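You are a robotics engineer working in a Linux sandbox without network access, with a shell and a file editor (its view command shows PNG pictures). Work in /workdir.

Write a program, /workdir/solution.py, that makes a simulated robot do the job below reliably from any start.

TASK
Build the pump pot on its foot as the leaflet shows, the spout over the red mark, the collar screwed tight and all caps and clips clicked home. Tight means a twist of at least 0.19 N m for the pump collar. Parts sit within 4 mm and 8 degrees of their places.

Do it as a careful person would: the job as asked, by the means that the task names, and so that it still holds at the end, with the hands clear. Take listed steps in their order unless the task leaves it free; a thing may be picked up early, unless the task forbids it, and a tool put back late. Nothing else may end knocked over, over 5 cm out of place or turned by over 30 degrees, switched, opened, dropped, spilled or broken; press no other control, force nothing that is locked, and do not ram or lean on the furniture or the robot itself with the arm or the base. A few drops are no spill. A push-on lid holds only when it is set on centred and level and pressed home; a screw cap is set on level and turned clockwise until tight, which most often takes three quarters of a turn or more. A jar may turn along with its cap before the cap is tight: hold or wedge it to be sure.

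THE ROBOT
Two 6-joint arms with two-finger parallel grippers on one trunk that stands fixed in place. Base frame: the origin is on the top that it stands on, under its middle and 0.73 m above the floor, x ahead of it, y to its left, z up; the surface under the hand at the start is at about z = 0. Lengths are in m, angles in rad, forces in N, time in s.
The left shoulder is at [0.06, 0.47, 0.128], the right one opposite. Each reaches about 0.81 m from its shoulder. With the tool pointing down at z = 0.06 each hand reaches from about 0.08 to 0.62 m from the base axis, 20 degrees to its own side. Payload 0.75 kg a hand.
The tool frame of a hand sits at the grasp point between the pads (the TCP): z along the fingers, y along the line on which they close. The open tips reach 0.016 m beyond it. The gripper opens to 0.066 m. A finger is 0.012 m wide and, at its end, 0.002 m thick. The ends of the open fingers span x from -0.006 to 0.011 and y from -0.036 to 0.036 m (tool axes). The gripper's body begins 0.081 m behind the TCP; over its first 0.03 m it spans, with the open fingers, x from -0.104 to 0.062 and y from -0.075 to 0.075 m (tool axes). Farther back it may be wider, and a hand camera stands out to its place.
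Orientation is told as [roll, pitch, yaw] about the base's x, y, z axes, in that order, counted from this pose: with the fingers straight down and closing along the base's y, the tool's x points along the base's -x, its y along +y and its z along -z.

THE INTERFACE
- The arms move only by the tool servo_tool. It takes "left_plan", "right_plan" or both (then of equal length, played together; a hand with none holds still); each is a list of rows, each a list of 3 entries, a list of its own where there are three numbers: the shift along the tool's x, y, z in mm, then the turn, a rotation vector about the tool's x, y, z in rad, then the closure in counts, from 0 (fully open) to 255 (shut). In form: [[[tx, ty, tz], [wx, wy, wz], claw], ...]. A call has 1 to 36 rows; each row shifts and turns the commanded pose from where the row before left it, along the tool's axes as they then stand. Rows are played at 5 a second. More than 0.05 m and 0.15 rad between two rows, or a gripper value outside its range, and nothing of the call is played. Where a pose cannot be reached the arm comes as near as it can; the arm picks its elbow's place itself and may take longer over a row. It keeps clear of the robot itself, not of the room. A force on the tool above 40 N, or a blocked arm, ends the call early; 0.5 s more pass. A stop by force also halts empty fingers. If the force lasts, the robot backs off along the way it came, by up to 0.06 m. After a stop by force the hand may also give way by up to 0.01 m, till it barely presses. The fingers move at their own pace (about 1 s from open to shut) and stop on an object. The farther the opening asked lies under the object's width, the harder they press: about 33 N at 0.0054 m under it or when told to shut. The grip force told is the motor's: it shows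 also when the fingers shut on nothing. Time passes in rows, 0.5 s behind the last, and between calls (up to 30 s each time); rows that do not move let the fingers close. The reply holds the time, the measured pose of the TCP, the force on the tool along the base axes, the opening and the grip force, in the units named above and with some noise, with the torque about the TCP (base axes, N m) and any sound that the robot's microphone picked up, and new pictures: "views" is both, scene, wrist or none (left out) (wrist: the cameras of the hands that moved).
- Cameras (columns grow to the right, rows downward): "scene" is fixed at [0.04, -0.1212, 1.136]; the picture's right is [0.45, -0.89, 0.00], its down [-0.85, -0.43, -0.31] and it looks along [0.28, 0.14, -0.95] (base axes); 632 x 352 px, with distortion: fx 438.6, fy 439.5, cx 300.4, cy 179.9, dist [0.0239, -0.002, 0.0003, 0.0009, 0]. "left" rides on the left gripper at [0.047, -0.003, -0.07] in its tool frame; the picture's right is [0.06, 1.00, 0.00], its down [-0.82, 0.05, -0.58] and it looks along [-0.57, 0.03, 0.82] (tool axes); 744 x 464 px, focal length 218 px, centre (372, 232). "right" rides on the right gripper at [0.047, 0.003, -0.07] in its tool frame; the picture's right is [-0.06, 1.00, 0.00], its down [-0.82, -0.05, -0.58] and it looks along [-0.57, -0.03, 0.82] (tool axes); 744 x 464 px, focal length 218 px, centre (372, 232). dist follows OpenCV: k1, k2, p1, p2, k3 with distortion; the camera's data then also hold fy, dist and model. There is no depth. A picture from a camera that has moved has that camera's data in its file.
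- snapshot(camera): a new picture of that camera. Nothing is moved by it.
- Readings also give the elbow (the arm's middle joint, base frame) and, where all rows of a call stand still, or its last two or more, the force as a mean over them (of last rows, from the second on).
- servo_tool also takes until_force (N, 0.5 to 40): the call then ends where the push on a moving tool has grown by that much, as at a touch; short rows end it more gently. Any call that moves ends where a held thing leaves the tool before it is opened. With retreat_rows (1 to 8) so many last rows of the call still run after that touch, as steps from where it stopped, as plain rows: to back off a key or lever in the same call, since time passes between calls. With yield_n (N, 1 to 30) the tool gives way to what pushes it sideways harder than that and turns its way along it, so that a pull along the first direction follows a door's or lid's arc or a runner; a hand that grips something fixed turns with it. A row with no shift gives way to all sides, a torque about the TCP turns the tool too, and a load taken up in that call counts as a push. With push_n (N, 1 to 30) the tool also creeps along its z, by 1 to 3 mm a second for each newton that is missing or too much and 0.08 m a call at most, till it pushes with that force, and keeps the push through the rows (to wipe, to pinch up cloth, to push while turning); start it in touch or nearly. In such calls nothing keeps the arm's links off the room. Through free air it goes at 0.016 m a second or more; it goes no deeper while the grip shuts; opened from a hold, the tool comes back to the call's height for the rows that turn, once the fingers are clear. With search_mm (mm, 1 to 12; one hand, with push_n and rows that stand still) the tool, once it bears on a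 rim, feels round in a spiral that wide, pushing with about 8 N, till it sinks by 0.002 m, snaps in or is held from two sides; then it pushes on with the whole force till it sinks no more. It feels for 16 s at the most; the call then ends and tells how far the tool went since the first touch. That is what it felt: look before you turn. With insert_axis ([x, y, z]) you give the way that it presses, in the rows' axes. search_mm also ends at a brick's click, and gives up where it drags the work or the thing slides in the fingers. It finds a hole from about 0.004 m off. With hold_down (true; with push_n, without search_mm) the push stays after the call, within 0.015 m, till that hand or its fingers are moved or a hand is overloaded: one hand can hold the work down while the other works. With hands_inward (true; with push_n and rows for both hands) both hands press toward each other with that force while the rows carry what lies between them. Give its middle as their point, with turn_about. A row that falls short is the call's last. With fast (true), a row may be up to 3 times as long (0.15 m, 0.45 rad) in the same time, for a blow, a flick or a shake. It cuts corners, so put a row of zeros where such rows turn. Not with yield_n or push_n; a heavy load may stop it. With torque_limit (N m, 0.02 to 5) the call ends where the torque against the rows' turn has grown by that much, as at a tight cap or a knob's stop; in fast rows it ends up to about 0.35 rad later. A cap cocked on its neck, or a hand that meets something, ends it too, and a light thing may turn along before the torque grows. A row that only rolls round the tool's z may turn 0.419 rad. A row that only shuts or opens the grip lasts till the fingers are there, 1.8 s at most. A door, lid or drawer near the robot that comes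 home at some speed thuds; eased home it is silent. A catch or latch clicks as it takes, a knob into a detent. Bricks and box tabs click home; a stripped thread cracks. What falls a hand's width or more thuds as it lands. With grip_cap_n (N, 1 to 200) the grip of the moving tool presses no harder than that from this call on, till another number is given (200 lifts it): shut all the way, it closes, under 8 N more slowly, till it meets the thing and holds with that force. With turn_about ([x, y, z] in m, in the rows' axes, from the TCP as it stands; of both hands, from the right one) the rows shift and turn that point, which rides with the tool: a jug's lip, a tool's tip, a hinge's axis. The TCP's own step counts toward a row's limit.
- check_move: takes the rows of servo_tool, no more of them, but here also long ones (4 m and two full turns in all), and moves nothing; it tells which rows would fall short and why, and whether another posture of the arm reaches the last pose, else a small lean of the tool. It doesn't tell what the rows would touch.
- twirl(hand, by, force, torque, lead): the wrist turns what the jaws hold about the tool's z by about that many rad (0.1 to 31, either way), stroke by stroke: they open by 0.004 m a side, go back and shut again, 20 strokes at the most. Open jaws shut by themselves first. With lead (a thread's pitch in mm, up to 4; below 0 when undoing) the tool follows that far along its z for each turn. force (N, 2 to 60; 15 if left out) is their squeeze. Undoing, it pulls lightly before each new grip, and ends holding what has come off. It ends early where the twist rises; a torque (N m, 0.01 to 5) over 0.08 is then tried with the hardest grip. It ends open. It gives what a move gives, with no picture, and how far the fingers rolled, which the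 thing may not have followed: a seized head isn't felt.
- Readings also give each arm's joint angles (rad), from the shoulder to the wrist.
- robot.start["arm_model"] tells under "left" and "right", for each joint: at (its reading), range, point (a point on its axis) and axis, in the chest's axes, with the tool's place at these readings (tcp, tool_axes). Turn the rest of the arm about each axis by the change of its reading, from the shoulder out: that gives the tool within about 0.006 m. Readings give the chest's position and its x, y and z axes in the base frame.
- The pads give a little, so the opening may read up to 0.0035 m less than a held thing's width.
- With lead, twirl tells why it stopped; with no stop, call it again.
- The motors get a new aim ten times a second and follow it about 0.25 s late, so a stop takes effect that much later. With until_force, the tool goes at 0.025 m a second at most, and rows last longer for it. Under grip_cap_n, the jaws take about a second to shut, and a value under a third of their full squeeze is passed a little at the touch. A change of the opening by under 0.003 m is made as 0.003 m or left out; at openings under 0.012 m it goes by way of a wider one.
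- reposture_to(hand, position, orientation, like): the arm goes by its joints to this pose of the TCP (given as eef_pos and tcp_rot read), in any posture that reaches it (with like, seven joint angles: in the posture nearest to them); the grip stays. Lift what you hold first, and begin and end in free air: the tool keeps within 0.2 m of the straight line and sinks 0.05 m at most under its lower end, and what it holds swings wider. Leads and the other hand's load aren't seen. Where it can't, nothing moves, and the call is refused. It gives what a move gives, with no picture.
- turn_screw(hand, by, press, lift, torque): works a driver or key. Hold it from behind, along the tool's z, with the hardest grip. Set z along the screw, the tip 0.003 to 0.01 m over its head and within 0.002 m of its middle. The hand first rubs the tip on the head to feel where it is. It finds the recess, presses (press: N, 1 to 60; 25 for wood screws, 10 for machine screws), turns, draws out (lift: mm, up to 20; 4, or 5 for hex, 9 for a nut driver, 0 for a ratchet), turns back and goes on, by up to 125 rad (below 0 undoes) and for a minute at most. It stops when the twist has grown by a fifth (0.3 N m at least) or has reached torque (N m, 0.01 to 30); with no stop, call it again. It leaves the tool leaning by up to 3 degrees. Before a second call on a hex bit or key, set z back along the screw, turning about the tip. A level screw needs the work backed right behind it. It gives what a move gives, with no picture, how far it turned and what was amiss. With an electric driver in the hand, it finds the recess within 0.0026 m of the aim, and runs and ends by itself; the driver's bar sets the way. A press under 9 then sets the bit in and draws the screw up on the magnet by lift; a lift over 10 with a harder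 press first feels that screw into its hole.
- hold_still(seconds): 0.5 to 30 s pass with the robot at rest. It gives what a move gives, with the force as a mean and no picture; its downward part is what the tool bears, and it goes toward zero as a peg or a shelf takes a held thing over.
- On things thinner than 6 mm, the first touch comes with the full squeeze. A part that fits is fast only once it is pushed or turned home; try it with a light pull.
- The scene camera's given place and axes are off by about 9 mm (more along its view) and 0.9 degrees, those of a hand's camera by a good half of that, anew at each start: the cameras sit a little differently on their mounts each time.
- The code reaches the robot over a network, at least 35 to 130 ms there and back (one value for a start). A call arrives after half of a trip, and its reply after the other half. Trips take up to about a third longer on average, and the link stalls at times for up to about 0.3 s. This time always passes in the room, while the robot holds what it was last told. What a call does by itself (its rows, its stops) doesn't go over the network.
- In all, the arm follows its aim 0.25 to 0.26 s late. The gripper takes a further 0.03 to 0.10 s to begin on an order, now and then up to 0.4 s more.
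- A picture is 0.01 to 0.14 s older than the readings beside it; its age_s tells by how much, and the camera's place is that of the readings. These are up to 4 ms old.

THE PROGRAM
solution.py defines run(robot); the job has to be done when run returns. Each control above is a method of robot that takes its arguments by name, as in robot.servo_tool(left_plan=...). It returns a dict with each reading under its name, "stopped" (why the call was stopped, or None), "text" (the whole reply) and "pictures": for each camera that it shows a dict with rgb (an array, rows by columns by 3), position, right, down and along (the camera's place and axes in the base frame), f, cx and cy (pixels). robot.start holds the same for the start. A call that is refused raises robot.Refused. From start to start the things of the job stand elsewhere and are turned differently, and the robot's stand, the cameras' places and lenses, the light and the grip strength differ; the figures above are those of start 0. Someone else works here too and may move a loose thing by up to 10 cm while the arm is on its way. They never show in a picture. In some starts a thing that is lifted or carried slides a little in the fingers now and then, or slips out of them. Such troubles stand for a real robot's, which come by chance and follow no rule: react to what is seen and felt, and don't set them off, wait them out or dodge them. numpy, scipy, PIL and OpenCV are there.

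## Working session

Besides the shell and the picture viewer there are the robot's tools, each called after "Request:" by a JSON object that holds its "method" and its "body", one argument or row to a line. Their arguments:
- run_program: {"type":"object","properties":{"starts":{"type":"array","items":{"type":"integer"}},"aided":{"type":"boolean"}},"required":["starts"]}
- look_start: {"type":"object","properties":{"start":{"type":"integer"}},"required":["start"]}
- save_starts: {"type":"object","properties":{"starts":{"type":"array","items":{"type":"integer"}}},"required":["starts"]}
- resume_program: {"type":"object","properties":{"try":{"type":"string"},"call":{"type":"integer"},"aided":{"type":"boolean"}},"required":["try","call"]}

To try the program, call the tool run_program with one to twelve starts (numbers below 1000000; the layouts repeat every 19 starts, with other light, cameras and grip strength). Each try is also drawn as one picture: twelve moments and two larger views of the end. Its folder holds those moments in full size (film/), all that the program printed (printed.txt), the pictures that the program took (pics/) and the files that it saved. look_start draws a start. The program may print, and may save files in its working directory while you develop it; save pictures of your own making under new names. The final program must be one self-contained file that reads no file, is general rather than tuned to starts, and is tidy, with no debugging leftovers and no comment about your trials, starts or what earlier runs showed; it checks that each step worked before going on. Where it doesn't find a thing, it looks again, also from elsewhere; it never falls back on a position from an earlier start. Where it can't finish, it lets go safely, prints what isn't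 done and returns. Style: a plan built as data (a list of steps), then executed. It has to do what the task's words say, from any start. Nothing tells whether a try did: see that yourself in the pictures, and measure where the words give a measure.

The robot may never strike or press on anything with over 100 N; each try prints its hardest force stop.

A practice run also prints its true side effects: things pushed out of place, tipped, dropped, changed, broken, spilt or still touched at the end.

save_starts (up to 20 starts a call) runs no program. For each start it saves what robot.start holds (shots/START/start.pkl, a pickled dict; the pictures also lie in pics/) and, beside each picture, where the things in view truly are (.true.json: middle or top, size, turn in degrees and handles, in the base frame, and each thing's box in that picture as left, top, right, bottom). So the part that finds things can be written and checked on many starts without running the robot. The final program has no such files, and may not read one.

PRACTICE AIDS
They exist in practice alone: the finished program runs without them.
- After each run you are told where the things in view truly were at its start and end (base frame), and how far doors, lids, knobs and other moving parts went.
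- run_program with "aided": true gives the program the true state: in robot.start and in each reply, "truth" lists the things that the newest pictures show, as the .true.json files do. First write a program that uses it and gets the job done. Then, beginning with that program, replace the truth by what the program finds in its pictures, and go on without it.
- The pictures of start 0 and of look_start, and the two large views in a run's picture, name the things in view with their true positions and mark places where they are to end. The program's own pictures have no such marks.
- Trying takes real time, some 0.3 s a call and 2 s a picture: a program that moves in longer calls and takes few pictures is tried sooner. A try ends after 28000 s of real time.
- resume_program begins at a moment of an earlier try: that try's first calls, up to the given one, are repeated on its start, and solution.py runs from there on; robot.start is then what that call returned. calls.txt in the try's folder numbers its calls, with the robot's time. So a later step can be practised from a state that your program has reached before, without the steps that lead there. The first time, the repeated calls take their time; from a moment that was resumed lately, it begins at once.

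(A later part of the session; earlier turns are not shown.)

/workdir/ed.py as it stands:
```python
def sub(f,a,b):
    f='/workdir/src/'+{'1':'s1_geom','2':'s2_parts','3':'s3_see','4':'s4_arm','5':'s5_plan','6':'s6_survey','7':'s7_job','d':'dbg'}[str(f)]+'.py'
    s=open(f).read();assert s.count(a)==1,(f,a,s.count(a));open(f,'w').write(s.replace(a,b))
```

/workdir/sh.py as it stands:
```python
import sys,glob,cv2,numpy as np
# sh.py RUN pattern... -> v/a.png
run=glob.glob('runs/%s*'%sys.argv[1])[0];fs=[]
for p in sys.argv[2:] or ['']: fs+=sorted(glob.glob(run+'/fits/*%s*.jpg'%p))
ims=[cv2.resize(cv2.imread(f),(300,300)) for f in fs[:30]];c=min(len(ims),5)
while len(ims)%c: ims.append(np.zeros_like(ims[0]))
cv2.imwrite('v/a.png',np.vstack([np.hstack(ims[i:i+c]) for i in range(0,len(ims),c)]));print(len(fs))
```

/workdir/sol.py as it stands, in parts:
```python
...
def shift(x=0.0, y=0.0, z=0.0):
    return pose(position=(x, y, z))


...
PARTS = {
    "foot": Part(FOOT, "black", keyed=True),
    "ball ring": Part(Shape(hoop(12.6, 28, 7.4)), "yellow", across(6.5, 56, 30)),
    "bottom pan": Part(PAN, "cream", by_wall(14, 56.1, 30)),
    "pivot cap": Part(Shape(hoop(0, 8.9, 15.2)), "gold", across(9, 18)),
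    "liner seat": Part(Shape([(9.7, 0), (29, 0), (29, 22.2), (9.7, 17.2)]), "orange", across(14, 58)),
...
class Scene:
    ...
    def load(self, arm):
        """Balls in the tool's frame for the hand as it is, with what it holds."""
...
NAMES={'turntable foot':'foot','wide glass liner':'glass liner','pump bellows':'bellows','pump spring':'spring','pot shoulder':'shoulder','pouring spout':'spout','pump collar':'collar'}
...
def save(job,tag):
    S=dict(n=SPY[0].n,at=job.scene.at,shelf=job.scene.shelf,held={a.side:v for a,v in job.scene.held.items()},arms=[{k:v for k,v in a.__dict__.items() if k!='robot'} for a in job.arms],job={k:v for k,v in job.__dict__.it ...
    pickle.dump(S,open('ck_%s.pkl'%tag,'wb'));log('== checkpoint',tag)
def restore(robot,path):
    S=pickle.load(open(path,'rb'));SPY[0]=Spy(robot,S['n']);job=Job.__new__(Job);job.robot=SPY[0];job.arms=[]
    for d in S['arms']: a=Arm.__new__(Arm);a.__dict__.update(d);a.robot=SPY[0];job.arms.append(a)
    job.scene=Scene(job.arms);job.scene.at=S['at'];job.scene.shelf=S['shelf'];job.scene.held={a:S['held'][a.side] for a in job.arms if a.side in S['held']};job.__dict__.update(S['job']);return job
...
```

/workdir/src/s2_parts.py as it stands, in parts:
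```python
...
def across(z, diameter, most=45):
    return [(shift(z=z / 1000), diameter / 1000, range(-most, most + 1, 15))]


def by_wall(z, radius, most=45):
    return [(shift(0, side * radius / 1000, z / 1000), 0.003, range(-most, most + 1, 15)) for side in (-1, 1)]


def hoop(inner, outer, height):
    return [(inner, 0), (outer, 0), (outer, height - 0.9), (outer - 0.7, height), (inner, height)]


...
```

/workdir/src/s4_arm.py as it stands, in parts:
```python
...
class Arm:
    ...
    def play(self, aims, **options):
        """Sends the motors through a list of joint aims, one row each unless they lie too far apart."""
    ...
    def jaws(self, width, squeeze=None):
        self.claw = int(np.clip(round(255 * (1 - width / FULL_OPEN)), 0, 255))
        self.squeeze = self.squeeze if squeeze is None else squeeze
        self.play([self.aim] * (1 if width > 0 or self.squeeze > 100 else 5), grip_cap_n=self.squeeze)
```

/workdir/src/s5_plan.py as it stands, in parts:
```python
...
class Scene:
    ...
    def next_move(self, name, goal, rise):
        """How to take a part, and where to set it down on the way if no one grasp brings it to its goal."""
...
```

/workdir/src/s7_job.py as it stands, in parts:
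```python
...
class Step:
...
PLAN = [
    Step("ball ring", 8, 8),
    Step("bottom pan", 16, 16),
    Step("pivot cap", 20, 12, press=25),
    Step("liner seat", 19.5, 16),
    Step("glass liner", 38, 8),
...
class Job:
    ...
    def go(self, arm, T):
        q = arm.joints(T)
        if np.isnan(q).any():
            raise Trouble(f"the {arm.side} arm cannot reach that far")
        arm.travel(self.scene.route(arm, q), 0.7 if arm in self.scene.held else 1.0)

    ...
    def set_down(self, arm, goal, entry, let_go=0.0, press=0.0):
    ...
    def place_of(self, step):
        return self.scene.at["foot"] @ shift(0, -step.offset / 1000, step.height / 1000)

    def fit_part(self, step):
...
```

```bash
cd /workdir; cut -c1-190 runs/013_start1/log.txt; python sh.py 013
```

```text
[171 226] next_move steel jacket left w3 cost 3.1 pitch 15 stop None
[172 227] jaws left 20.9
[175 237] fit steel jacket m0.62 n295 moved [ 0.2 -0.2 -1.5]° [ 1.5  0.4 -1.1]mm mid [410.5 377.4  52.9] tilt 90.3 true [409. 377.  54.] 90 125.0
[177 239] settle [0.4 0.1 1.5] 0.3°
[180 243] settle [-0.4  0.1  0.3] 0.2°
[181 244] jaws left 2.5
[183 247] fit steel jacket m0.49 n439 moved [ 0.3  0.8 -1.1]° [-1.4 -1.1  1.4]mm mid [413.  375.3  94.6] tilt 89.4 true [409. 375.  97.] 91 81.0
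[186 257] fit steel jacket m0.56 n439 moved [-1.5  0.3 -0.2]° [ 0.1  0.  -1. ]mm mid [315.8  70.7 258.3] tilt 1.0 true [314.  70. 262.] 180 144.0
[195 265] settle [-0.7  1.5  0.4] 0.4°
[196 266]    at [ -0.1  -0.6 157.8] 0.2° F [ 4.1 -7.2  3.5] w2.5
[197 267]    at [  0.2  -0.3 154.5] 0.3° F [ 3.5 -5.7  3.7] w2.5
[198 268]    at [ -0.5   1.1 151.7] 0.2° F [ 4.3 -7.3  3.5] w2.5
[199 268]    at [  0.1   0.1 149.4] 0.2° F [ 4.2 -5.8  2.4] w2.5
[200 269]    at [ -0.    0.6 146.1] 0.2° F [ 4.  -6.8  2.2] w2.5
[201 270]    at [  0.2   0.5 142.5] 0.3° F [ 4.  -6.2  2.9] w2.5
[202 271]    at [ -0.5  -1.1 138.6] 0.5° F [ 3.4 -7.1  2.6] w2.5
[203 272]    at [ -0.4  -0.6 135.9] 0.3° F [ 4.3 -6.6  2.1] w2.5
[204 272]    at [ -0.4  -0.4 133.2] 0.2° F [ 4.3 -5.8  2. ] w2.5
[205 273]    at [ -0.2  -0.8 130.3] 0.4° F [ 4.8 -6.8  2.1] w2.5
[206 274]    at [ -0.8  -0.2 123. ] 0.7° F [ 0.4 -0.6  1. ] w2.5
[207 275]    at [ -0.8   0.1 120.5] 0.5° F [ 3.2 -5.3  1.7] w2.5
[208 276]    at [ -0.9   1.3 112.5] 0.6° F [ 0.6 -0.6  1.6] w2.5
[209 276]    at [ -2.7  -0.3 110.8] 0.5° F [ 4.3 -6.2  2.1] w2.5
[210 277]    at [  0.2   3.2 103.5] 0.5° F [-0.6 -0.7  1.2] w2.5
[211 278]    at [ 0.9  2.9 96.8] 0.5° F [ 0.7 -0.1  1.2] w2.5
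[212 279]    at [-0.9  2.4 86.5] 0.6° F [ 1.2 -1.   1. ] w2.5
[213 280]    at [-2.1  1.4 82.4] 0.4° F [ 4.7 -5.3  1.8] w2.5
[214 280]    at [-2.4 -0.5 74.4] 0.6° F [ 0.1 -0.1 -0.1] w2.5
[215 281]    at [-1.7  1.7 72. ] 0.3° F [ 3.3 -5.8  1.8] w2.5
[216 282]    at [ 0.2 -1.  68.8] 0.3° F [-2.7  5.1 -2.9] w2.5
[217 283]    at [-2.3  0.4 60.8] 0.6° F [ 1.7 -1.4  0.5] w2.5
[218 284]    at [-1.3  2.5 57.5] 0.1° F [ 4.3 -6.5  0.6] w2.5
[219 284]    at [-1.3  0.3 51. ] 0.3° F [0.7 0.7 0.3] w2.5
[220 285]    at [-1.5  1.3 44.3] 0.4° F [ 0.  -0.8  0.9] w2.5
[221 286]    at [-0.8  1.6 36.8] 0.4° F [ 0.5 -1.4  0.8] w2.5
[222 287]    at [-2.   1.9 29.7] 0.7° F [ 1.  -0.4  0.8] w2.5
[223 288]    at [-1.9  0.3 25.9] 0.4° F [ 4.  -5.7  0. ] w2.5
[224 288]    at [-0.8  0.6 19.5] 0.3° F [ 0.7 -0.3  2. ] w2.5
[225 289]    at [-0.3  0.6 11. ] 0.4° F [ 0.6 -0.4  0. ] w2.5
[226 290]    at [-0.2  0.9  7.8] 0.2° F [ 3.6 -6.1  0. ] w2.5
[227 290]    at [-0.6  1.4  1. ] 0.3° F [ 2.5  0.8 -0.3] w2.5
[228 291]    at [-0.4  0.2 -1.8] 0.2° F [ 0.6  0.9 12.4] w2.5
[229 292]    at [-0.9 -2.3 -2.1] 0.6° F [ 0.1  1.1 15.4] w2.5
[230 293]    at [-1.3 -1.9 -2.4] 0.6° F [-0.1 -1.7 17.4] w2.5
[231 294]    at [-3.6  0.1 -3.4] 0.4° F [-1.8  2.1 14.5] w2.7
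[232 294]    at [-1.6 -1.5 -3. ] 0.4° F [-1.7  1.4 20.5] w2.5
[232 294] lower [-1.6 -1.5 -3. ] F [-1.7  1.4 20.5]
[234 296] jaws left 10.6
[236 299] fit steel jacket m0.70 n298 moved [-0.2  0.8  0. ]° [-0.5  1.1 -0.7]mm mid [317.4  69.   83.3] tilt 0.8 true [318.  67.  86.] 180 144.0
[236 299] == checkpoint 6
[236 299] next_move trim band left w3 cost 1.2 pitch 0 stop None
[237 300] jaws left 20.4
[239 308] fit trim band m0.65 n551 moved [ 0.2 -0.1 -0. ]° [-1.4 -0.5  0.5]mm mid [218.6 515.5   8.2] tilt 0.2 true [220. 516.   8.] 0 157.0
[247 316] settle [ 1.3 -1.8 -0.7] 0.9°
[253 321] settle [ 0.2 -0.   0.1] 0.3°
[254 323] jaws left 2.5
[256 326] fit trim band m0.62 n495 moved [-1.2 -0.8 -1.5]° [-1.1  0.4 -1. ]mm mid [224.7 513.5  50.7] tilt 1.8 true [225. 514.  50.] 1 160.0
[259 336] fit trim band m0.64 n496 moved [-0.3  0.4 -0.1]° [-0.1  0.1 -0.1]mm mid [321.5  70.3 167. ] tilt 2.1 true [321.  70. 167.] 1 98.0
[267 344] settle [-0.6 -0.7  0.6] 0.4°
[268 344]    at [-1.4  2.2  6. ] 0.5° F [ 2.1 -4.4  3.2] w2.7
[269 345]    at [0.4 2.4 1.7] 0.9° F [-0.1 -0.7  3.6] w2.7
[270 346]    at [-0.1  1.5 -0.3] 0.1° F [ 1.4 -2.7  7.1] w2.5
[270 346] lower [-0.1  1.5 -0.3] F [ 1.4 -2.7  7.1]
[272 348] jaws left 10.1
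[274 351] fit trim band m0.56 n165 moved [-0.7  1.7 -0. ]° [ 2.   3.2 -0.3]mm mid [319.9  71.2  51.5] tilt 1.8 true [320.  67. 202.] 1 99.0
[274 351] == checkpoint 7
[274 351] next_move neck seal left w55 cost 1.8 pitch 15 stop None
[275 353] jaws left 65.9
[277 359] fit neck seal m0.73 n343 moved [-0.   0.2 -0. ]° [-0.2  0.8  0.2]mm mid [165.8 -96.2   4.1] tilt 0.2 true [166. -97.   4.] 0 -69.0
[281 363] settle [ 1.1  0.3 -1.3] 0.3°
[285 367] settle [ 0.1  0.1 -1.1] 0.6°
[286 370] jaws left 34.2
[288 373] fit neck seal m0.25 n339 moved [ 0.2  1.3 -0.1]° [-0.6  0.1  1. ]mm mid [166.3 -99.2  43. ] tilt 1.1 true [166. -99.  44.] 0 -70.0
10
```

View /workdir/v/a.png

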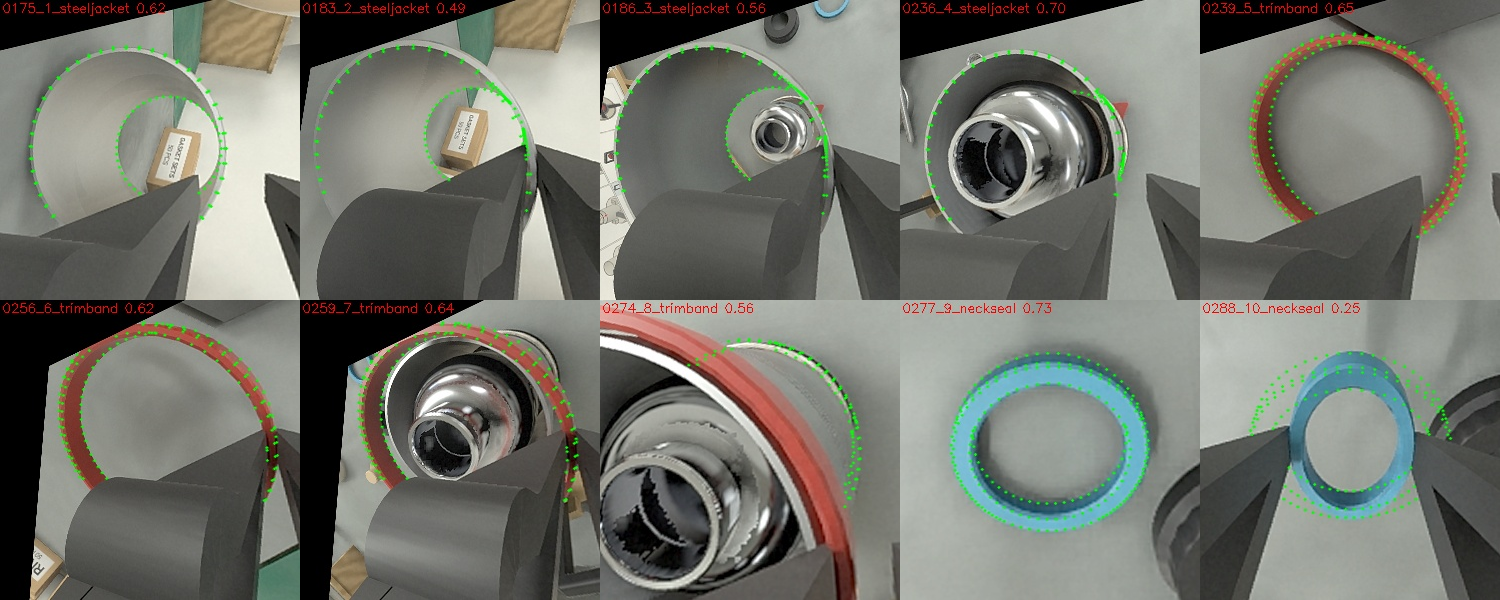

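```bash
cd /workdir; ls runs/013_start1 runs/013_start1/film runs/013_start1/pics | head -60; python - <<'E'
import cv2,glob,numpy as np
fs=sorted(glob.glob('/workdir/runs/013_start1/pics/*.png'));print(fs[-5:])
ims=[cv2.imread(f) for f in fs[-4:-2]]
cv2.imwrite('/workdir/v/a.png',(255*(np.hstack(ims)/255)**.7).astype('uint8'))
E
```

```text
runs/013_start1:
calls.txt
ck_6.pkl
ck_7.pkl
film
film.png
fits
log.txt
pics
printed.txt
solution.py

runs/013_start1/film:
00_0s.png
01_26s.png
02_49s.png
03_68s.png
04_93s.png
05_121s.png
06_151s.png
07_178s.png
08_225s.png
09_269s.png
10_334s.png
11_373s.png

runs/013_start1/pics:
200_left.json
200_left.png
204_left.json
204_left.png
213_left.json
213_left.png
217_left.json
217_left.png
269_left.json
269_left.png
273_left.json
273_left.png
291_left.json
291_left.png
295_left.json
295_left.png
310_left.json
310_left.png
314_left.json
314_left.png
326_left.json
326_left.png
['/workdir/runs/013_start1/pics/291_left.png', '/workdir/runs/013_start1/pics/295_left.png', '/workdir/runs/013_start1/pics/310_left.png', '/workdir/runs/013_start1/pics/314_left.png', '/workdir/runs/013_start1/pics/326_left.png']
```

View /workdir/v/a.png

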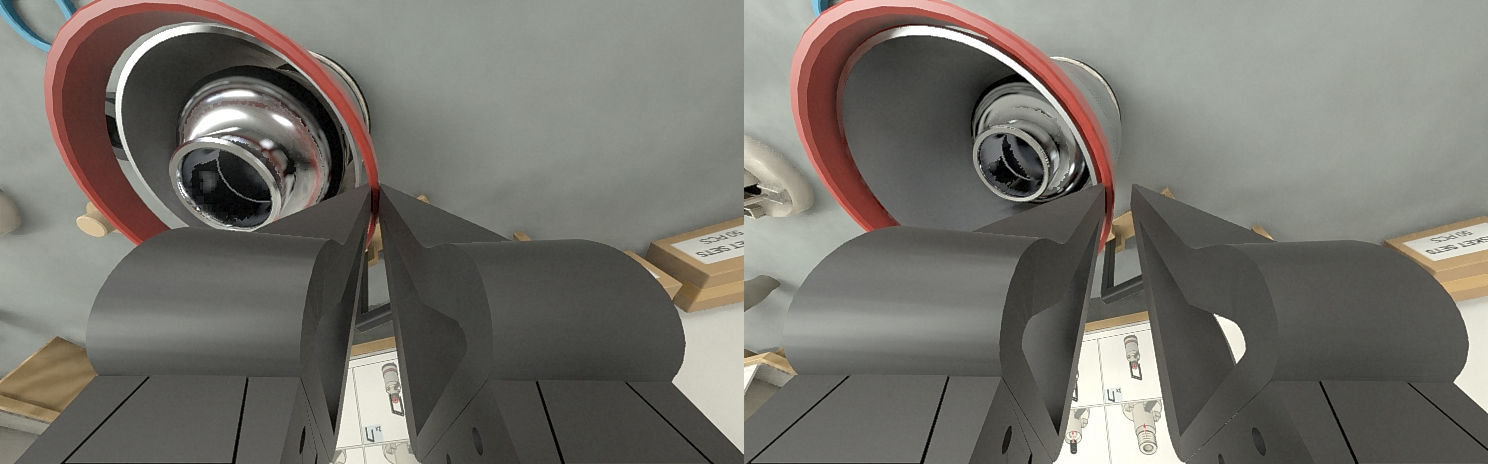

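```bash
cd /workdir; cat src/s[0-9]*.py src/dbg.py > sol.py; python - <<'E'
from sol import *
import json,glob
T={}
for f in glob.glob('shots/*/pics/*.true.json'):
    for t in json.load(open(f))['things']: T.setdefault(t['name'],[]).append(t)
for n,ts in T.items():
    m=NAMES.get(n,n);p=PARTS.get(m)
    print(n,np.array(ts[0]['size'])*1e3,'z',np.mean([t['centre'][2] for t in ts])*1e3,(p.shape.high-p.shape.low)*1e3 if p else '',{k:v for k,v in ts[0].items() if k not in('name','size','centre','yaw','tilt','box')})
E
cat pf.py | head -60
```

```text
turntable foot [120. 132.  32.] z 16.0 [120.  132.   31.5] {'foot_top_z': [0.0, 0.032]}
ball ring [56. 56.  8.] z 4.0 [56.  56.   7.4] {'foot_top_z': [0.0, 0.008]}
bottom pan [117. 117.  28.] z 14.0 [115.  115.   27.2] {'foot_top_z': [0.0, 0.028]}
liner seat [58. 58. 23.] z 11.999999999999998 [58.  58.  22.2] {'foot_top_z': [0.0, 0.023]}
wide glass liner [ 88.  88. 134.] z 67.0 [ 87.6  87.6 132.5] {'foot_top_z': [0.0, 0.134]}
trim band [117. 117.  16.] z 8.0 [116.4 116.4  15.5] {'foot_top_z': [0.0, 0.016]}
neck seal [56. 56.  8.] z 4.0 [55.2 55.2  7.8] {'foot_top_z': [0.0, 0.008]}
riser tube [ 47.  47. 134.] z 15.0 [ 46.6  46.6 133. ] {'foot_top_z': [-0.02, 0.049]}
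pump bellows [49. 49. 28.] z 14.0 [49.  49.  27.7] {'foot_top_z': [0.0, 0.028]}
pump spring [22. 22. 27.] z 14.0 [22. 22. 27.] {'foot_top_z': [0.0, 0.027]}
push plate [49. 49. 28.] z 14.0 [49.4 49.4 27.7] {'foot_top_z': [0.0, 0.028]}
pivot cap [18. 18. 16.] z 8.0 [17.8 17.8 15.2] {'foot_top_z': [0.0, 0.016]}
steel jacket [108. 108. 130.] z 54.0 [108. 108. 130.] {'foot_top_z': [0.0, 0.108]}
pot shoulder [117. 117.  82.] z 41.0 [116.  116.   82.2] {'foot_top_z': [0.0, 0.082]}
pouring spout [14. 54. 20.] z 7.157894736842106 [13.4 53.4 18.5] {'foot_top_z': [0.0, 0.014]}
pump collar [65. 65. 22.] z 10.999999999999998 [63.8 63.8 21.3] {'foot_top_z': [0.0, 0.022]}
from dev import *
from scipy.spatial import cKDTree
def pfit(make,x0,views,sigs=(4,3,2,1.5,1,1,.8),prior=3.,others=()):
    """make(x)->(Shape,T); x in mm / deg"""
    x=np.array(x0,float)
    for sig in sigs:
        S,T=make(x);data=[]
        for v in views:
            p,uv,n,sil,I=v.outline(S,T,others,px=2.5)
            if len(p)<5: data.append(None);continue
            o,w=pick_edge(*v.steps(uv,n,int(sig*2.5)+1),np.zeros(len(p)),sig);w=w/(1+(o/sig*1.5)**2)**2
            data.append((uv,n,I,o,w))
        J=[]
        for k in range(len(x)):
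            y=x.copy();y[k]+=.1;S2,T2=make(y);col=[]
            for v,D in zip(views,data):
                if D is None: continue
                p,uv,n,sil,I=v.outline(S2,T2,px=2.5);d,i=cKDTree(np.c_[uv,n*20]).query(np.c_[D[0],D[1]*20])
                col.append(((uv[i]-D[0])*unit(n[i]+D[1])).sum(1)*(d<3)/.1)
            J.append(np.concatenate(col))
        J=np.clip(np.array(J).T,-8,8);o=np.concatenate([D[3] for D in data if D]);w=np.concatenate([D[4] for D in data if D])
        x+=np.linalg.solve(J.T@(J*w[:,None])+np.eye(len(x))/prior**2*10,J.T@(w*o))
    print(x.round(1),'inl',((abs(o)<1)*(w>.1)).mean().round(2));return x
def prism(poly,x0,x1): return [(x,y,z) for x in(x0,x1) for y,z in poly]
```

```bash
cd /workdir; python - <<'E'
from ed import sub
sub(2,"    squeeze: float = 200.0\n","    dent: float = 1.0       # how far under its width the fingers are shut; little for what is soft\n")
sub(2,"[(inner, 0), (outer, 0), (outer, height - 0.9), (outer - 0.7, height), (inner, height)]","[(inner, 0), (outer - 0.7, 0), (outer, 0.9), (outer, height - 1), (outer - 0.8, height), (inner, height)]")
sub(2,"hoop(12.6, 28, 7.4)","hoop(12.6, 28, 8)")
sub(2,"hoop(0, 8.9, 15.2)","hoop(0, 9, 16)")
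sub(2,"(29, 22.2), (9.7, 17.2)]), \"orange\", across(14, 58), squeeze=6)","(29, 22.8), (9.7, 17.8)]), \"orange\", across(14, 58), dent=0.0035)")
sub(2,"[(53, 0), (54, 0), (54, 130), (53, 130)]), \"metal\", by_wall(116, 53.5, 60)","[(51.3, 0), (54, 0), (54, 130), (51.3, 130)]), \"metal\", by_wall(116, 52.7, 60)")
sub(2,"hoop(55, 58.2, 15.5)), \"red\", by_wall(12.5, 56.6, 30)","hoop(55, 58.3, 16)), \"red\", by_wall(13.5, 56.6, 15)")
sub(2,"hoop(22.4, 27.6, 7.8)), \"blue\", across(6.5, 55.2, 30), squeeze=4)","hoop(22.4, 27.8, 8)), \"blue\", across(6.5, 55.6, 30), dent=0.003)")
sub(2,"across(23, 49), squeeze=6)","across(23, 49), dent=0.003)")
sub(2,"across(21, 22), squeeze=10)","across(21, 22))")
sub(2,"(57.5, 0), (57.5, 27.2), (56, 27.2), (54.7, 25.9), (54.7, 3), (5.5, 3)]","(57.3, 0), (58, 1), (58, 27), (57.3, 28), (56, 28), (54.7, 26.5), (54.7, 4), (5.5, 4)]")
sub(2,"(21, 112.4), (21, 132.5), (17.1, 132.5), (17.1, 107.6), (0, 107.6)]","(21, 113.4), (21, 133.7), (17.1, 133.7), (17.1, 108.6), (0, 108.6)]")
sub(2,"(43.8, 85), (40.9, 97.6), (33.8, 107.6)","(43.8, 86), (40.9, 98.6), (33.8, 108.6)")
sub(4,"self.aim, self.claw, self.squeeze = self.q.copy(), 0, 200.0","self.aim, self.claw = self.q.copy(), 0")
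sub(4,"def jaws(self, width, squeeze=None):","def jaws(self, width):")
sub(4,"        self.squeeze = self.squeeze if squeeze is None else squeeze\n        self.play([self.aim] * (1 if width > 0 or self.squeeze > 100 else 5), grip_cap_n=self.squeeze)","        self.play([self.aim])")
sub(7,"arm.jaws(0, part.squeeze)","arm.jaws(hold.width - part.dent)")
sub(7,"    let_go: float = 0.0 ","    lift: float = 0.0       # how far above that it has to be carried, if farther\n    let_go: float = 0.0 ")
sub(7,'''Step("steel jacket", 19, 155),
    Step("trim band", 44, 105, let_go=98),
    Step("neck seal", 152, 21),
    Step("shoulder", 138, 36, press=20),
    Step("riser tube", 55, 166, let_go=36),''','''Step("steel jacket", 20.5, 24, lift=152),
    Step("trim band", 44, 107, let_go=102),
    Step("neck seal", 152, 20),
    Step("shoulder", 138, 14, lift=36, press=20),
    Step("riser tube", 55, 117, lift=166, let_go=36),''')
sub(7,'''    def set_down(self, arm, goal, entry, let_go=0.0, press=0.0):''','''    def set_down(self, arm, goal, entry, lift, let_go=0.0, press=0.0):''')
sub(7,'''entry - let_go + 0.015)
        entry -= let_go
        self.go(arm, shift(z=entry + 0.015) @ goal''','''lift - let_go + 0.015)
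        entry -= let_go
        self.go(arm, shift(z=lift - let_go + 0.015) @ goal''')
sub(7,'''        while True:
            hold, stop = self.scene.next_move(step.part, shift(z=let_go) @ goal, entry - let_go + 0.015)''','''        lift = max(step.lift / 1000, entry)
        while True:
            hold, stop = self.scene.next_move(step.part, shift(z=let_go) @ goal, lift - let_go + 0.015)''')
sub(7,"goal, entry, let_go, step.press)","goal, entry, lift, let_go, step.press)")
sub(7,"stop, 0.004, 0.0)","stop, 0.004, 0.02)")
E
cat > m1.py <<'E'
def run(robot):
    job=restore(robot,'/workdir/runs/013_start1/ck_6.pkl')
    job.scene.at['steel jacket']=job.place_of(PLAN[5])
    for k,step in list(enumerate(PLAN))[6:9]:
        job.fit_part(step);save(job,k+1)
E
./mk m1.py
```

```text
(no output)
```

Request:
{"method": "resume_program", "body": {
  "try": "013_start1",
  "call": 236,
  "aided": true
}}

```text
start 1: the program ran to its end; ended at 455 s after 113 calls; force stops 0; side effects: none; picture: runs/014_start1/film.png
truly, at the start (base frame, m): turntable foot middle [0.312, 0.067, 0.016], turned -81.0 degrees; ball ring middle [0.159, 0.042, 0.004], turned 76.0 degrees; bottom pan middle [0.146, 0.313, 0.014], turned 157.0 degrees; liner seat middle [0.18, 0.169, 0.012], turned -67.0 degrees; wide glass liner middle [0.363, 0.23, 0.067], turned 179.0 degrees; trim band middle [0.22, 0.516, 0.008], turned 157.0 degrees; neck seal middle [0.166, -0.097, 0.004], turned -69.0 degrees; riser tube middle [0.48, -0.088, 0.017], turned -19.0 degrees; pump bellows middle [0.413, -0.241, 0.014], turned 139.0 degrees; pump spring middle [0.368, -0.056, 0.014], turned 47.0 degrees; push plate middle [0.32, -0.232, 0.014], turned -126.0 degrees;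 pivot cap middle [0.287, 0.368, 0.008], turned -79.0 degrees; steel jacket middle [0.409, 0.377, 0.054], turned 125.0 degrees; pot shoulder middle [0.229, -0.375, 0.041], turned 137.0 degrees; pouring spout middle [0.07, -0.072, 0.007], turned 136.0 degrees; pump collar middle [0.253, -0.111, 0.011], turned -91.0 degrees
truly, at the end (base frame, m): turntable foot middle [0.312, 0.067, 0.016], turned -81.0 degrees; bottom pan middle [0.319, 0.068, 0.03], turned 158.0 degrees; wide glass liner middle [0.319, 0.068, 0.105], turned 159.0 degrees; trim band middle [0.319, 0.068, 0.052], turned 147.0 degrees; neck seal middle [0.166, -0.099, 0.004], turned -70.0 degrees; riser tube middle [0.48, -0.088, 0.017], turned -19.0 degrees; pump bellows middle [0.413, -0.241, 0.014], turned 139.0 degrees; push plate middle [0.32, -0.232, 0.014], turned -126.0 degrees; steel jacket middle [0.319, 0.067, 0.086], turned 144.0 degrees; pot shoulder middle [0.319, 0.067, 0.182], turned -87.0 degrees; pouring spout middle [0.07, -0.072, 0.007], turned 136.0 degrees; pump collar middle [0.253, -0.111, 0.011], turned -91.0 degrees; press cap middle [0.513, -0.413, 0.007], turned -100.0 degrees; carrying handle middle [0.472, 0.099, 0.072], turned -76.0 degrees; handle rest middle [0.472, 0.099, 0.018], turned -76.0 degrees; tube stand middle [0.514, -0.088, 0.035], turned 67.0 degrees
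```

```bash
cd /workdir; cut -c1-190 runs/014_start1/log.txt; python sh.py 014
```

```text
[236 299] next_move trim band left w3 cost 1.2 pitch 0 stop None
[237 300] jaws left 20.4
[239 308] fit trim band m0.64 n547 moved [-0.1 -0.2 -0. ]° [-0.8 -0.1 -0.2]mm mid [219.2 515.9   7.8] tilt 0.2 true [220. 516.   8.] 0 157.0
[246 315] settle [-0.1 -2.3 -1.1] 1.1°
[256 324] settle [0.6 0.2 0.5] 0.7°
[257 325] jaws left 2.7
[259 329] fit trim band m0.59 n507 moved [ 0.2 -6.2 -1.9]° [-1.5 -0.1  0.4]mm mid [223.3 519.3  46.9] tilt 6.8 true [224. 519.  47.] 7 161.0
[262 340] fit trim band m0.58 n490 moved [ 0.  -0.8  1. ]° [ 0.7 -0.1  1. ]mm mid [321.1  69.1 172.3] tilt 2.5 true [321.  69. 174.] 2 144.0
[269 346] settle [-0.6  0.2 -1.3] 0.7°
[270 347]    at [-1.1 -0.3  4.1] 0.2° F [ 2.2 -2.6  1.9] w2.5
[271 348]    at [1.7 1.8 1.8] 1.3° F [ 1.3 -1.   2.2] w2.7
[272 348]    at [ 0.2  0.6 -1.4] 0.4° F [ 0.7 -0.8  1. ] w2.7
[272 348] lower [ 0.2  0.6 -1.4] F [ 0.7 -0.8  1. ]
[274 350]   >> heard: thud
[274 350] jaws left 10.6
[276 353] fit trim band m0.85 n76 moved [-0.6  0.6  0. ]° [ 0.1  0.9 -2.1]mm mid [318.1  68.8  49.9] tilt 0.9 true [318.  68.  52.] 0 146.0
[276 353] == checkpoint 7
[276 353] next_move neck seal left w56 cost 1.8 pitch 15 stop None
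[277 355] jaws left 65.9
[279 363] fit neck seal m0.74 n347 moved [ 0.1  0.3 -0. ]° [ 0.2  0.6 -0.3]mm mid [166.2 -96.4   3.7] tilt 0.3 true [166. -97.   4.] 0 -69.0
[283 367] settle [ 0.5 -0.1 -2. ] 0.2°
[286 370] settle [0.6 0.2 0.4] 0.2°
[287 372] jaws left 43.7
[289 374] fit neck seal m0.08 n458 moved [-0.3 -2.6  0. ]° [ 0.1 -0.1 -0.3]mm mid [166.8 -97.6  41.5] tilt 2.4 true [166. -99.   4.] 0 -70.0
[291 380] fit neck seal m0.27 n447 moved [ 1.   2.  -0.1]° [-0.6 -0.1  0.2]mm mid [320.9  69.5 194.1] tilt 1.4 true [166. -99.   4.] 0 -70.0
[300 388] settle [-0.   0.2  0.4] 0.4°
[301 389]    at [ 3.7  1.8 21.5] 1.0° F [-0.3  0.8  1.6] w52.5
[302 390]    at [ 0.5 -1.  18. ] 0.2° F [ 0.2 -0.6  1.8] w52.5
[303 390]    at [-0.1  1.4 15.7] 0.3° F [ 3.2 -5.1  2. ] w52.5
[304 391]    at [-1.6 -1.  12.8] 0.8° F [0.4 0.1 3.1] w52.5
[305 392]    at [-0.8 -0.8  9.1] 0.1° F [ 0.1 -0.9  2.5] w52.5
[306 393]    at [-0.3  0.1  5.9] 0.2° F [-1.  -1.4  2.7] w52.5
[307 394]    at [3.5 2.4 2.1] 1.2° F [ 0.4 -1.4  1. ] w52.5
[308 395]    at [ 1.3  0.4 -1.2] 0.1° F [-0.1 -1.4  2.6] w52.5
[309 395]    at [ 0.5  0.1 -4.2] 0.3° F [ 0.9 -1.2  4.3] w52.5
[310 396]    at [ 1.3 -1.8 -4. ] 0.9° F [ 1.4 -2.9 13.1] w52.6
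[311 397]    at [-0.7 -1.7 -4.4] 0.5° F [ 0.7 -2.  12.2] w52.5
[312 398]    at [ 0.7  0.2 -4.1] 0.6° F [-2.7 -0.5 15.9] w52.8
[312 398] lower [ 0.7  0.2 -4.1] F [-2.7 -0.5 15.9]
[314 399] jaws left 60.8
[316 402] fit neck seal m0.47 n214 moved [ 2.3  0.8 -0. ]° [ 1.3 -0.2 -1.1]mm mid [319.2  67.7 154.9] tilt 2.5 true [166. -99.   4.] 0 -70.0
[316 402] == checkpoint 8
[316 402] next_move shoulder right w56 cost 2.4 pitch 45 stop None
[318 410] jaws right 65.9
[320 418] fit shoulder m0.71 n768 moved [ 0.1 -0.1 -0.2]° [0.4 0.  0.1]mm mid [ 229.4 -375.    41.2] tilt 0.2 true [ 229. -375.   41.] 0 137.0
[322 420] settle [1.1 0.8 0.8] 0.8°
[326 424] settle [-0.1 -0.7 -0.3] 0.2°
[327 426] jaws right 56.1
[329 429] fit shoulder m0.62 n822 moved [ 0.1 -0.5 -0.3]° [0.1 0.2 0. ]mm mid [ 230.3 -373.8   82.7] tilt 1.4 true [ 230. -374.   83.] 1 137.0
[332 439] fit shoulder m0.65 n829 moved [-0.2  2.1  0.2]° [-1.  -0.1  1.7]mm mid [317.   68.5 225.6] tilt 2.1 true [317.  69. 226.] 3 -81.0
[337 444] settle [ 0.2  0.2 -0.7] 0.2°
[338 445]    at [-1.8  0.7 15.5] 0.5° F [3.  5.8 1.2] w56.0
[339 446]    at [-1.7  0.6 15.1] 0.4° F [-0.7 -0.3  2.6] w56.0
[340 446]    at [-0.3  0.4 14.7] 0.7° F [-0.2  1.2  8.8] w56.0
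[341 447]    at [ 0.5 -0.  14.5] 1.0° F [-1.1 -1.4  9.8] w56.0
[342 448]    at [ 2.  -1.2 14.1] 1.2° F [ 0.1  2.2 16.7] w56.0
[343 449]    at [ 3.6 -1.4 14.1] 1.5° F [-0.7 -1.3 21.4] w56.0
[344 449]    at [ 3.4 -1.5 13.7] 1.3° F [-0.9  4.2 25.3] w56.1
[345 450]    at [ 3.2 -1.6 13.5] 1.2° F [ 0.5  5.8 29.8] w56.1
[345 450] lower [ 3.2 -1.6 13.5] F [ 0.5  5.8 29.8]
[347 452] jaws right 64.1
[349 455] fit shoulder m0.62 n768 moved [-0.2  0.1 -2.3]° [ 0.8 -1.9  2.5]mm mid [318.8  66.1 181.6] tilt 0.2 true [319.  67. 182.] 0 -87.0
[349 455] == checkpoint 9
12
```

View /workdir/v/a.png

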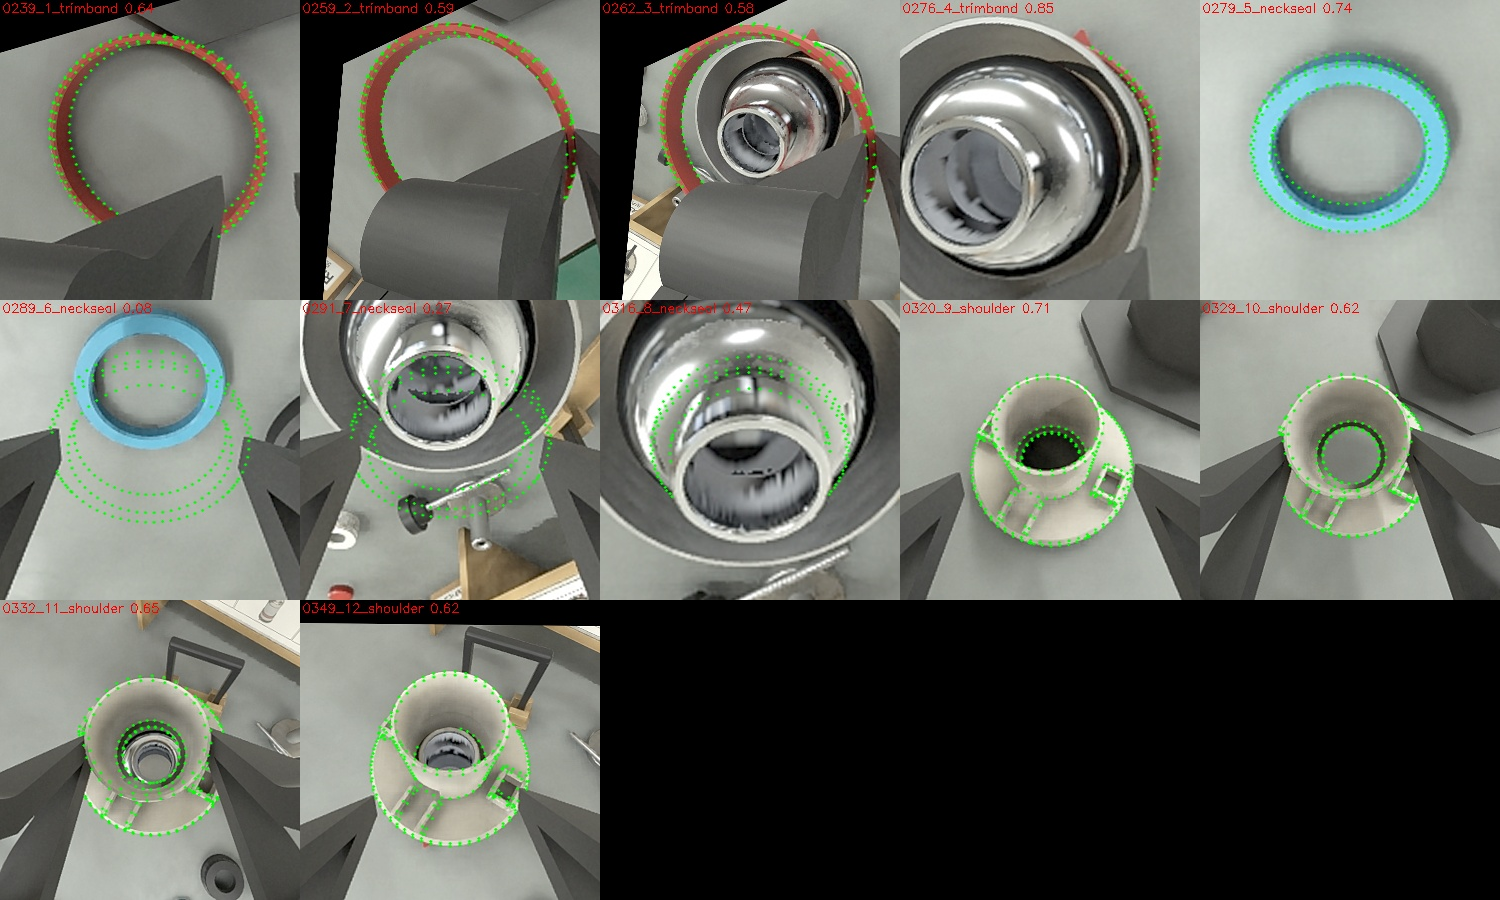

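```bash
cd /workdir; python - <<'E'
import pickle,numpy as np
np.set_printoptions(precision=1,suppress=True,linewidth=200)
for f in ('012_start1/ck_1','012_start1/ck_3','012_start1/ck_5','013_start1/ck_6','014_start1/ck_7','014_start1/ck_9'):
    S=pickle.load(open('runs/%s.pkl'%f,'rb'));print(f,[a['lag']*1e3 for a in S['arms']][0].tolist().__repr__()[:0],S['arms'][0]['lag'].ravel()*1e3,S['arms'][1]['lag'].ravel()*1e3)
E
head -c 1500 runs/014_start1/calls.txt; ls runs/009_start1 runs/010_start1 runs/008_start1
```

```text
012_start1/ck_1  [ -3.3 -25.4  -4.7  -2.3  -3.4 -10.1   2.6  10.    5.5  10.8   3.3   0.7] [ -3. -24.  -6.  -5.  -4.  -3.   2.   9.   6.   6.   3.   3.]
012_start1/ck_3  [ -5.  -26.1  -7.5  -2.4  -7.1 -11.7   0.1  12.5   6.1   7.8   5.2  -2. ] [ -3. -24.  -6.  -5.  -4.  -3.   2.   9.   6.   6.   3.   3.]
012_start1/ck_5  [ -4.4 -31.9  -5.    0.1  -5.8 -11.7   1.4  10.7   7.6   9.8  -0.2  -0.8] [ -3. -24.  -6.  -5.  -4.  -3.   2.   9.   6.   6.   3.   3.]
013_start1/ck_6  [ -3.8 -31.   -8.5   1.8  -8.3 -10.    2.   13.8  13.8   8.8   2.2   2.5] [ -3. -24.  -6.  -5.  -4.  -3.   2.   9.   6.   6.   3.   3.]
014_start1/ck_7  [ -1.  -20.9  -9.1 -21.6  -1.4  -6.2   2.7   8.    5.3   7.    3.2  12.8] [ -3. -24.  -6.  -5.  -4.  -3.   2.   9.   6.   6.   3.   3.]
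014_start1/ck_9  [ -3.9 -28.7  -4.6 -16.2  -7.9  -8.6   1.4   9.   10.6   9.7   1.5  10.1] [ -6.4 -24.   -5.3  -5.   -2.2  -7.3   4.4  14.    2.7   6.4   5.9   0.3]
1 4.6 s servo_tool
2 11.2 s servo_tool
3 12.1 s servo_tool
4 19.9 s servo_tool
5 22.1 s servo_tool
6 22.8 s servo_tool
7 24.7 s servo_tool
8 26.4 s servo_tool
9 27.2 s servo_tool
10 28.0 s servo_tool
11 28.7 s servo_tool
12 29.5 s servo_tool
13 30.2 s servo_tool
14 31.7 s servo_tool
15 33.9 s servo_tool
16 34.6 s servo_tool
17 38.7 s servo_tool
18 39.5 s servo_tool
19 41.1 s servo_tool
20 41.9 s servo_tool
21 42.6 s servo_tool
22 43.4 s servo_tool
23 44.1 s servo_tool
24 44.9 s servo_tool
25 45.7 s servo_tool
26 46.4 s servo_tool
27 47.2 s servo_tool
28 48.0 s servo_tool
29 48.7 s servo_tool
30 49.5 s servo_tool
31 50.2 s servo_tool
32 51.2 s servo_tool
33 53.5 s servo_tool
34 54.3 s servo_tool
35 56.0 s servo_tool
36 59.8 s servo_tool
37 60.5 s servo_tool
38 62.6 s servo_tool
39 63.4 s servo_tool
40 65.3 s servo_tool
41 66.1 s servo_tool
42 66.8 s servo_tool
43 68.0 s servo_tool
44 70.8 s servo_tool
45 71.5 s servo_tool
46 76.6 s servo_tool
47 77.4 s servo_tool
48 78.6 s servo_tool
49 79.4 s servo_tool
50 80.2 s servo_tool
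51 80.9 s servo_tool
52 81.7 s servo_tool
53 82.5 s servo_tool
54 83.3 s servo_tool
55 84.0 s servo_tool
56 84.8 s servo_tool
57 85.6 s servo_tool
58 86.3 s servo_tool
59 87.1 s servo_tool
60 87.8 s servo_tool
61 88.6 s servo_tool
62 89.4 s servo_tool
63 90.1 s servo_tool
64 90.9 s servo_tool
65 91.7 s servo_tool
66 92.6 s servo_tool
67 94.8 s servo_tool
68 95.5 s servo_tool
69 96.9 s servo_tool
70 103.1 s servo_tool
71 103.9 s servo_tool
72 105.9 s servo_runs/008_start1:
calls.txt
film
film.png
pics
printed.txt
solution.py

runs/009_start1:
calls.txt
film
film.png
pics
printed.txt
solution.py

runs/010_start1:
OUT.pkl
calls.txt
film
film.png
pics
printed.txt
solution.py
```

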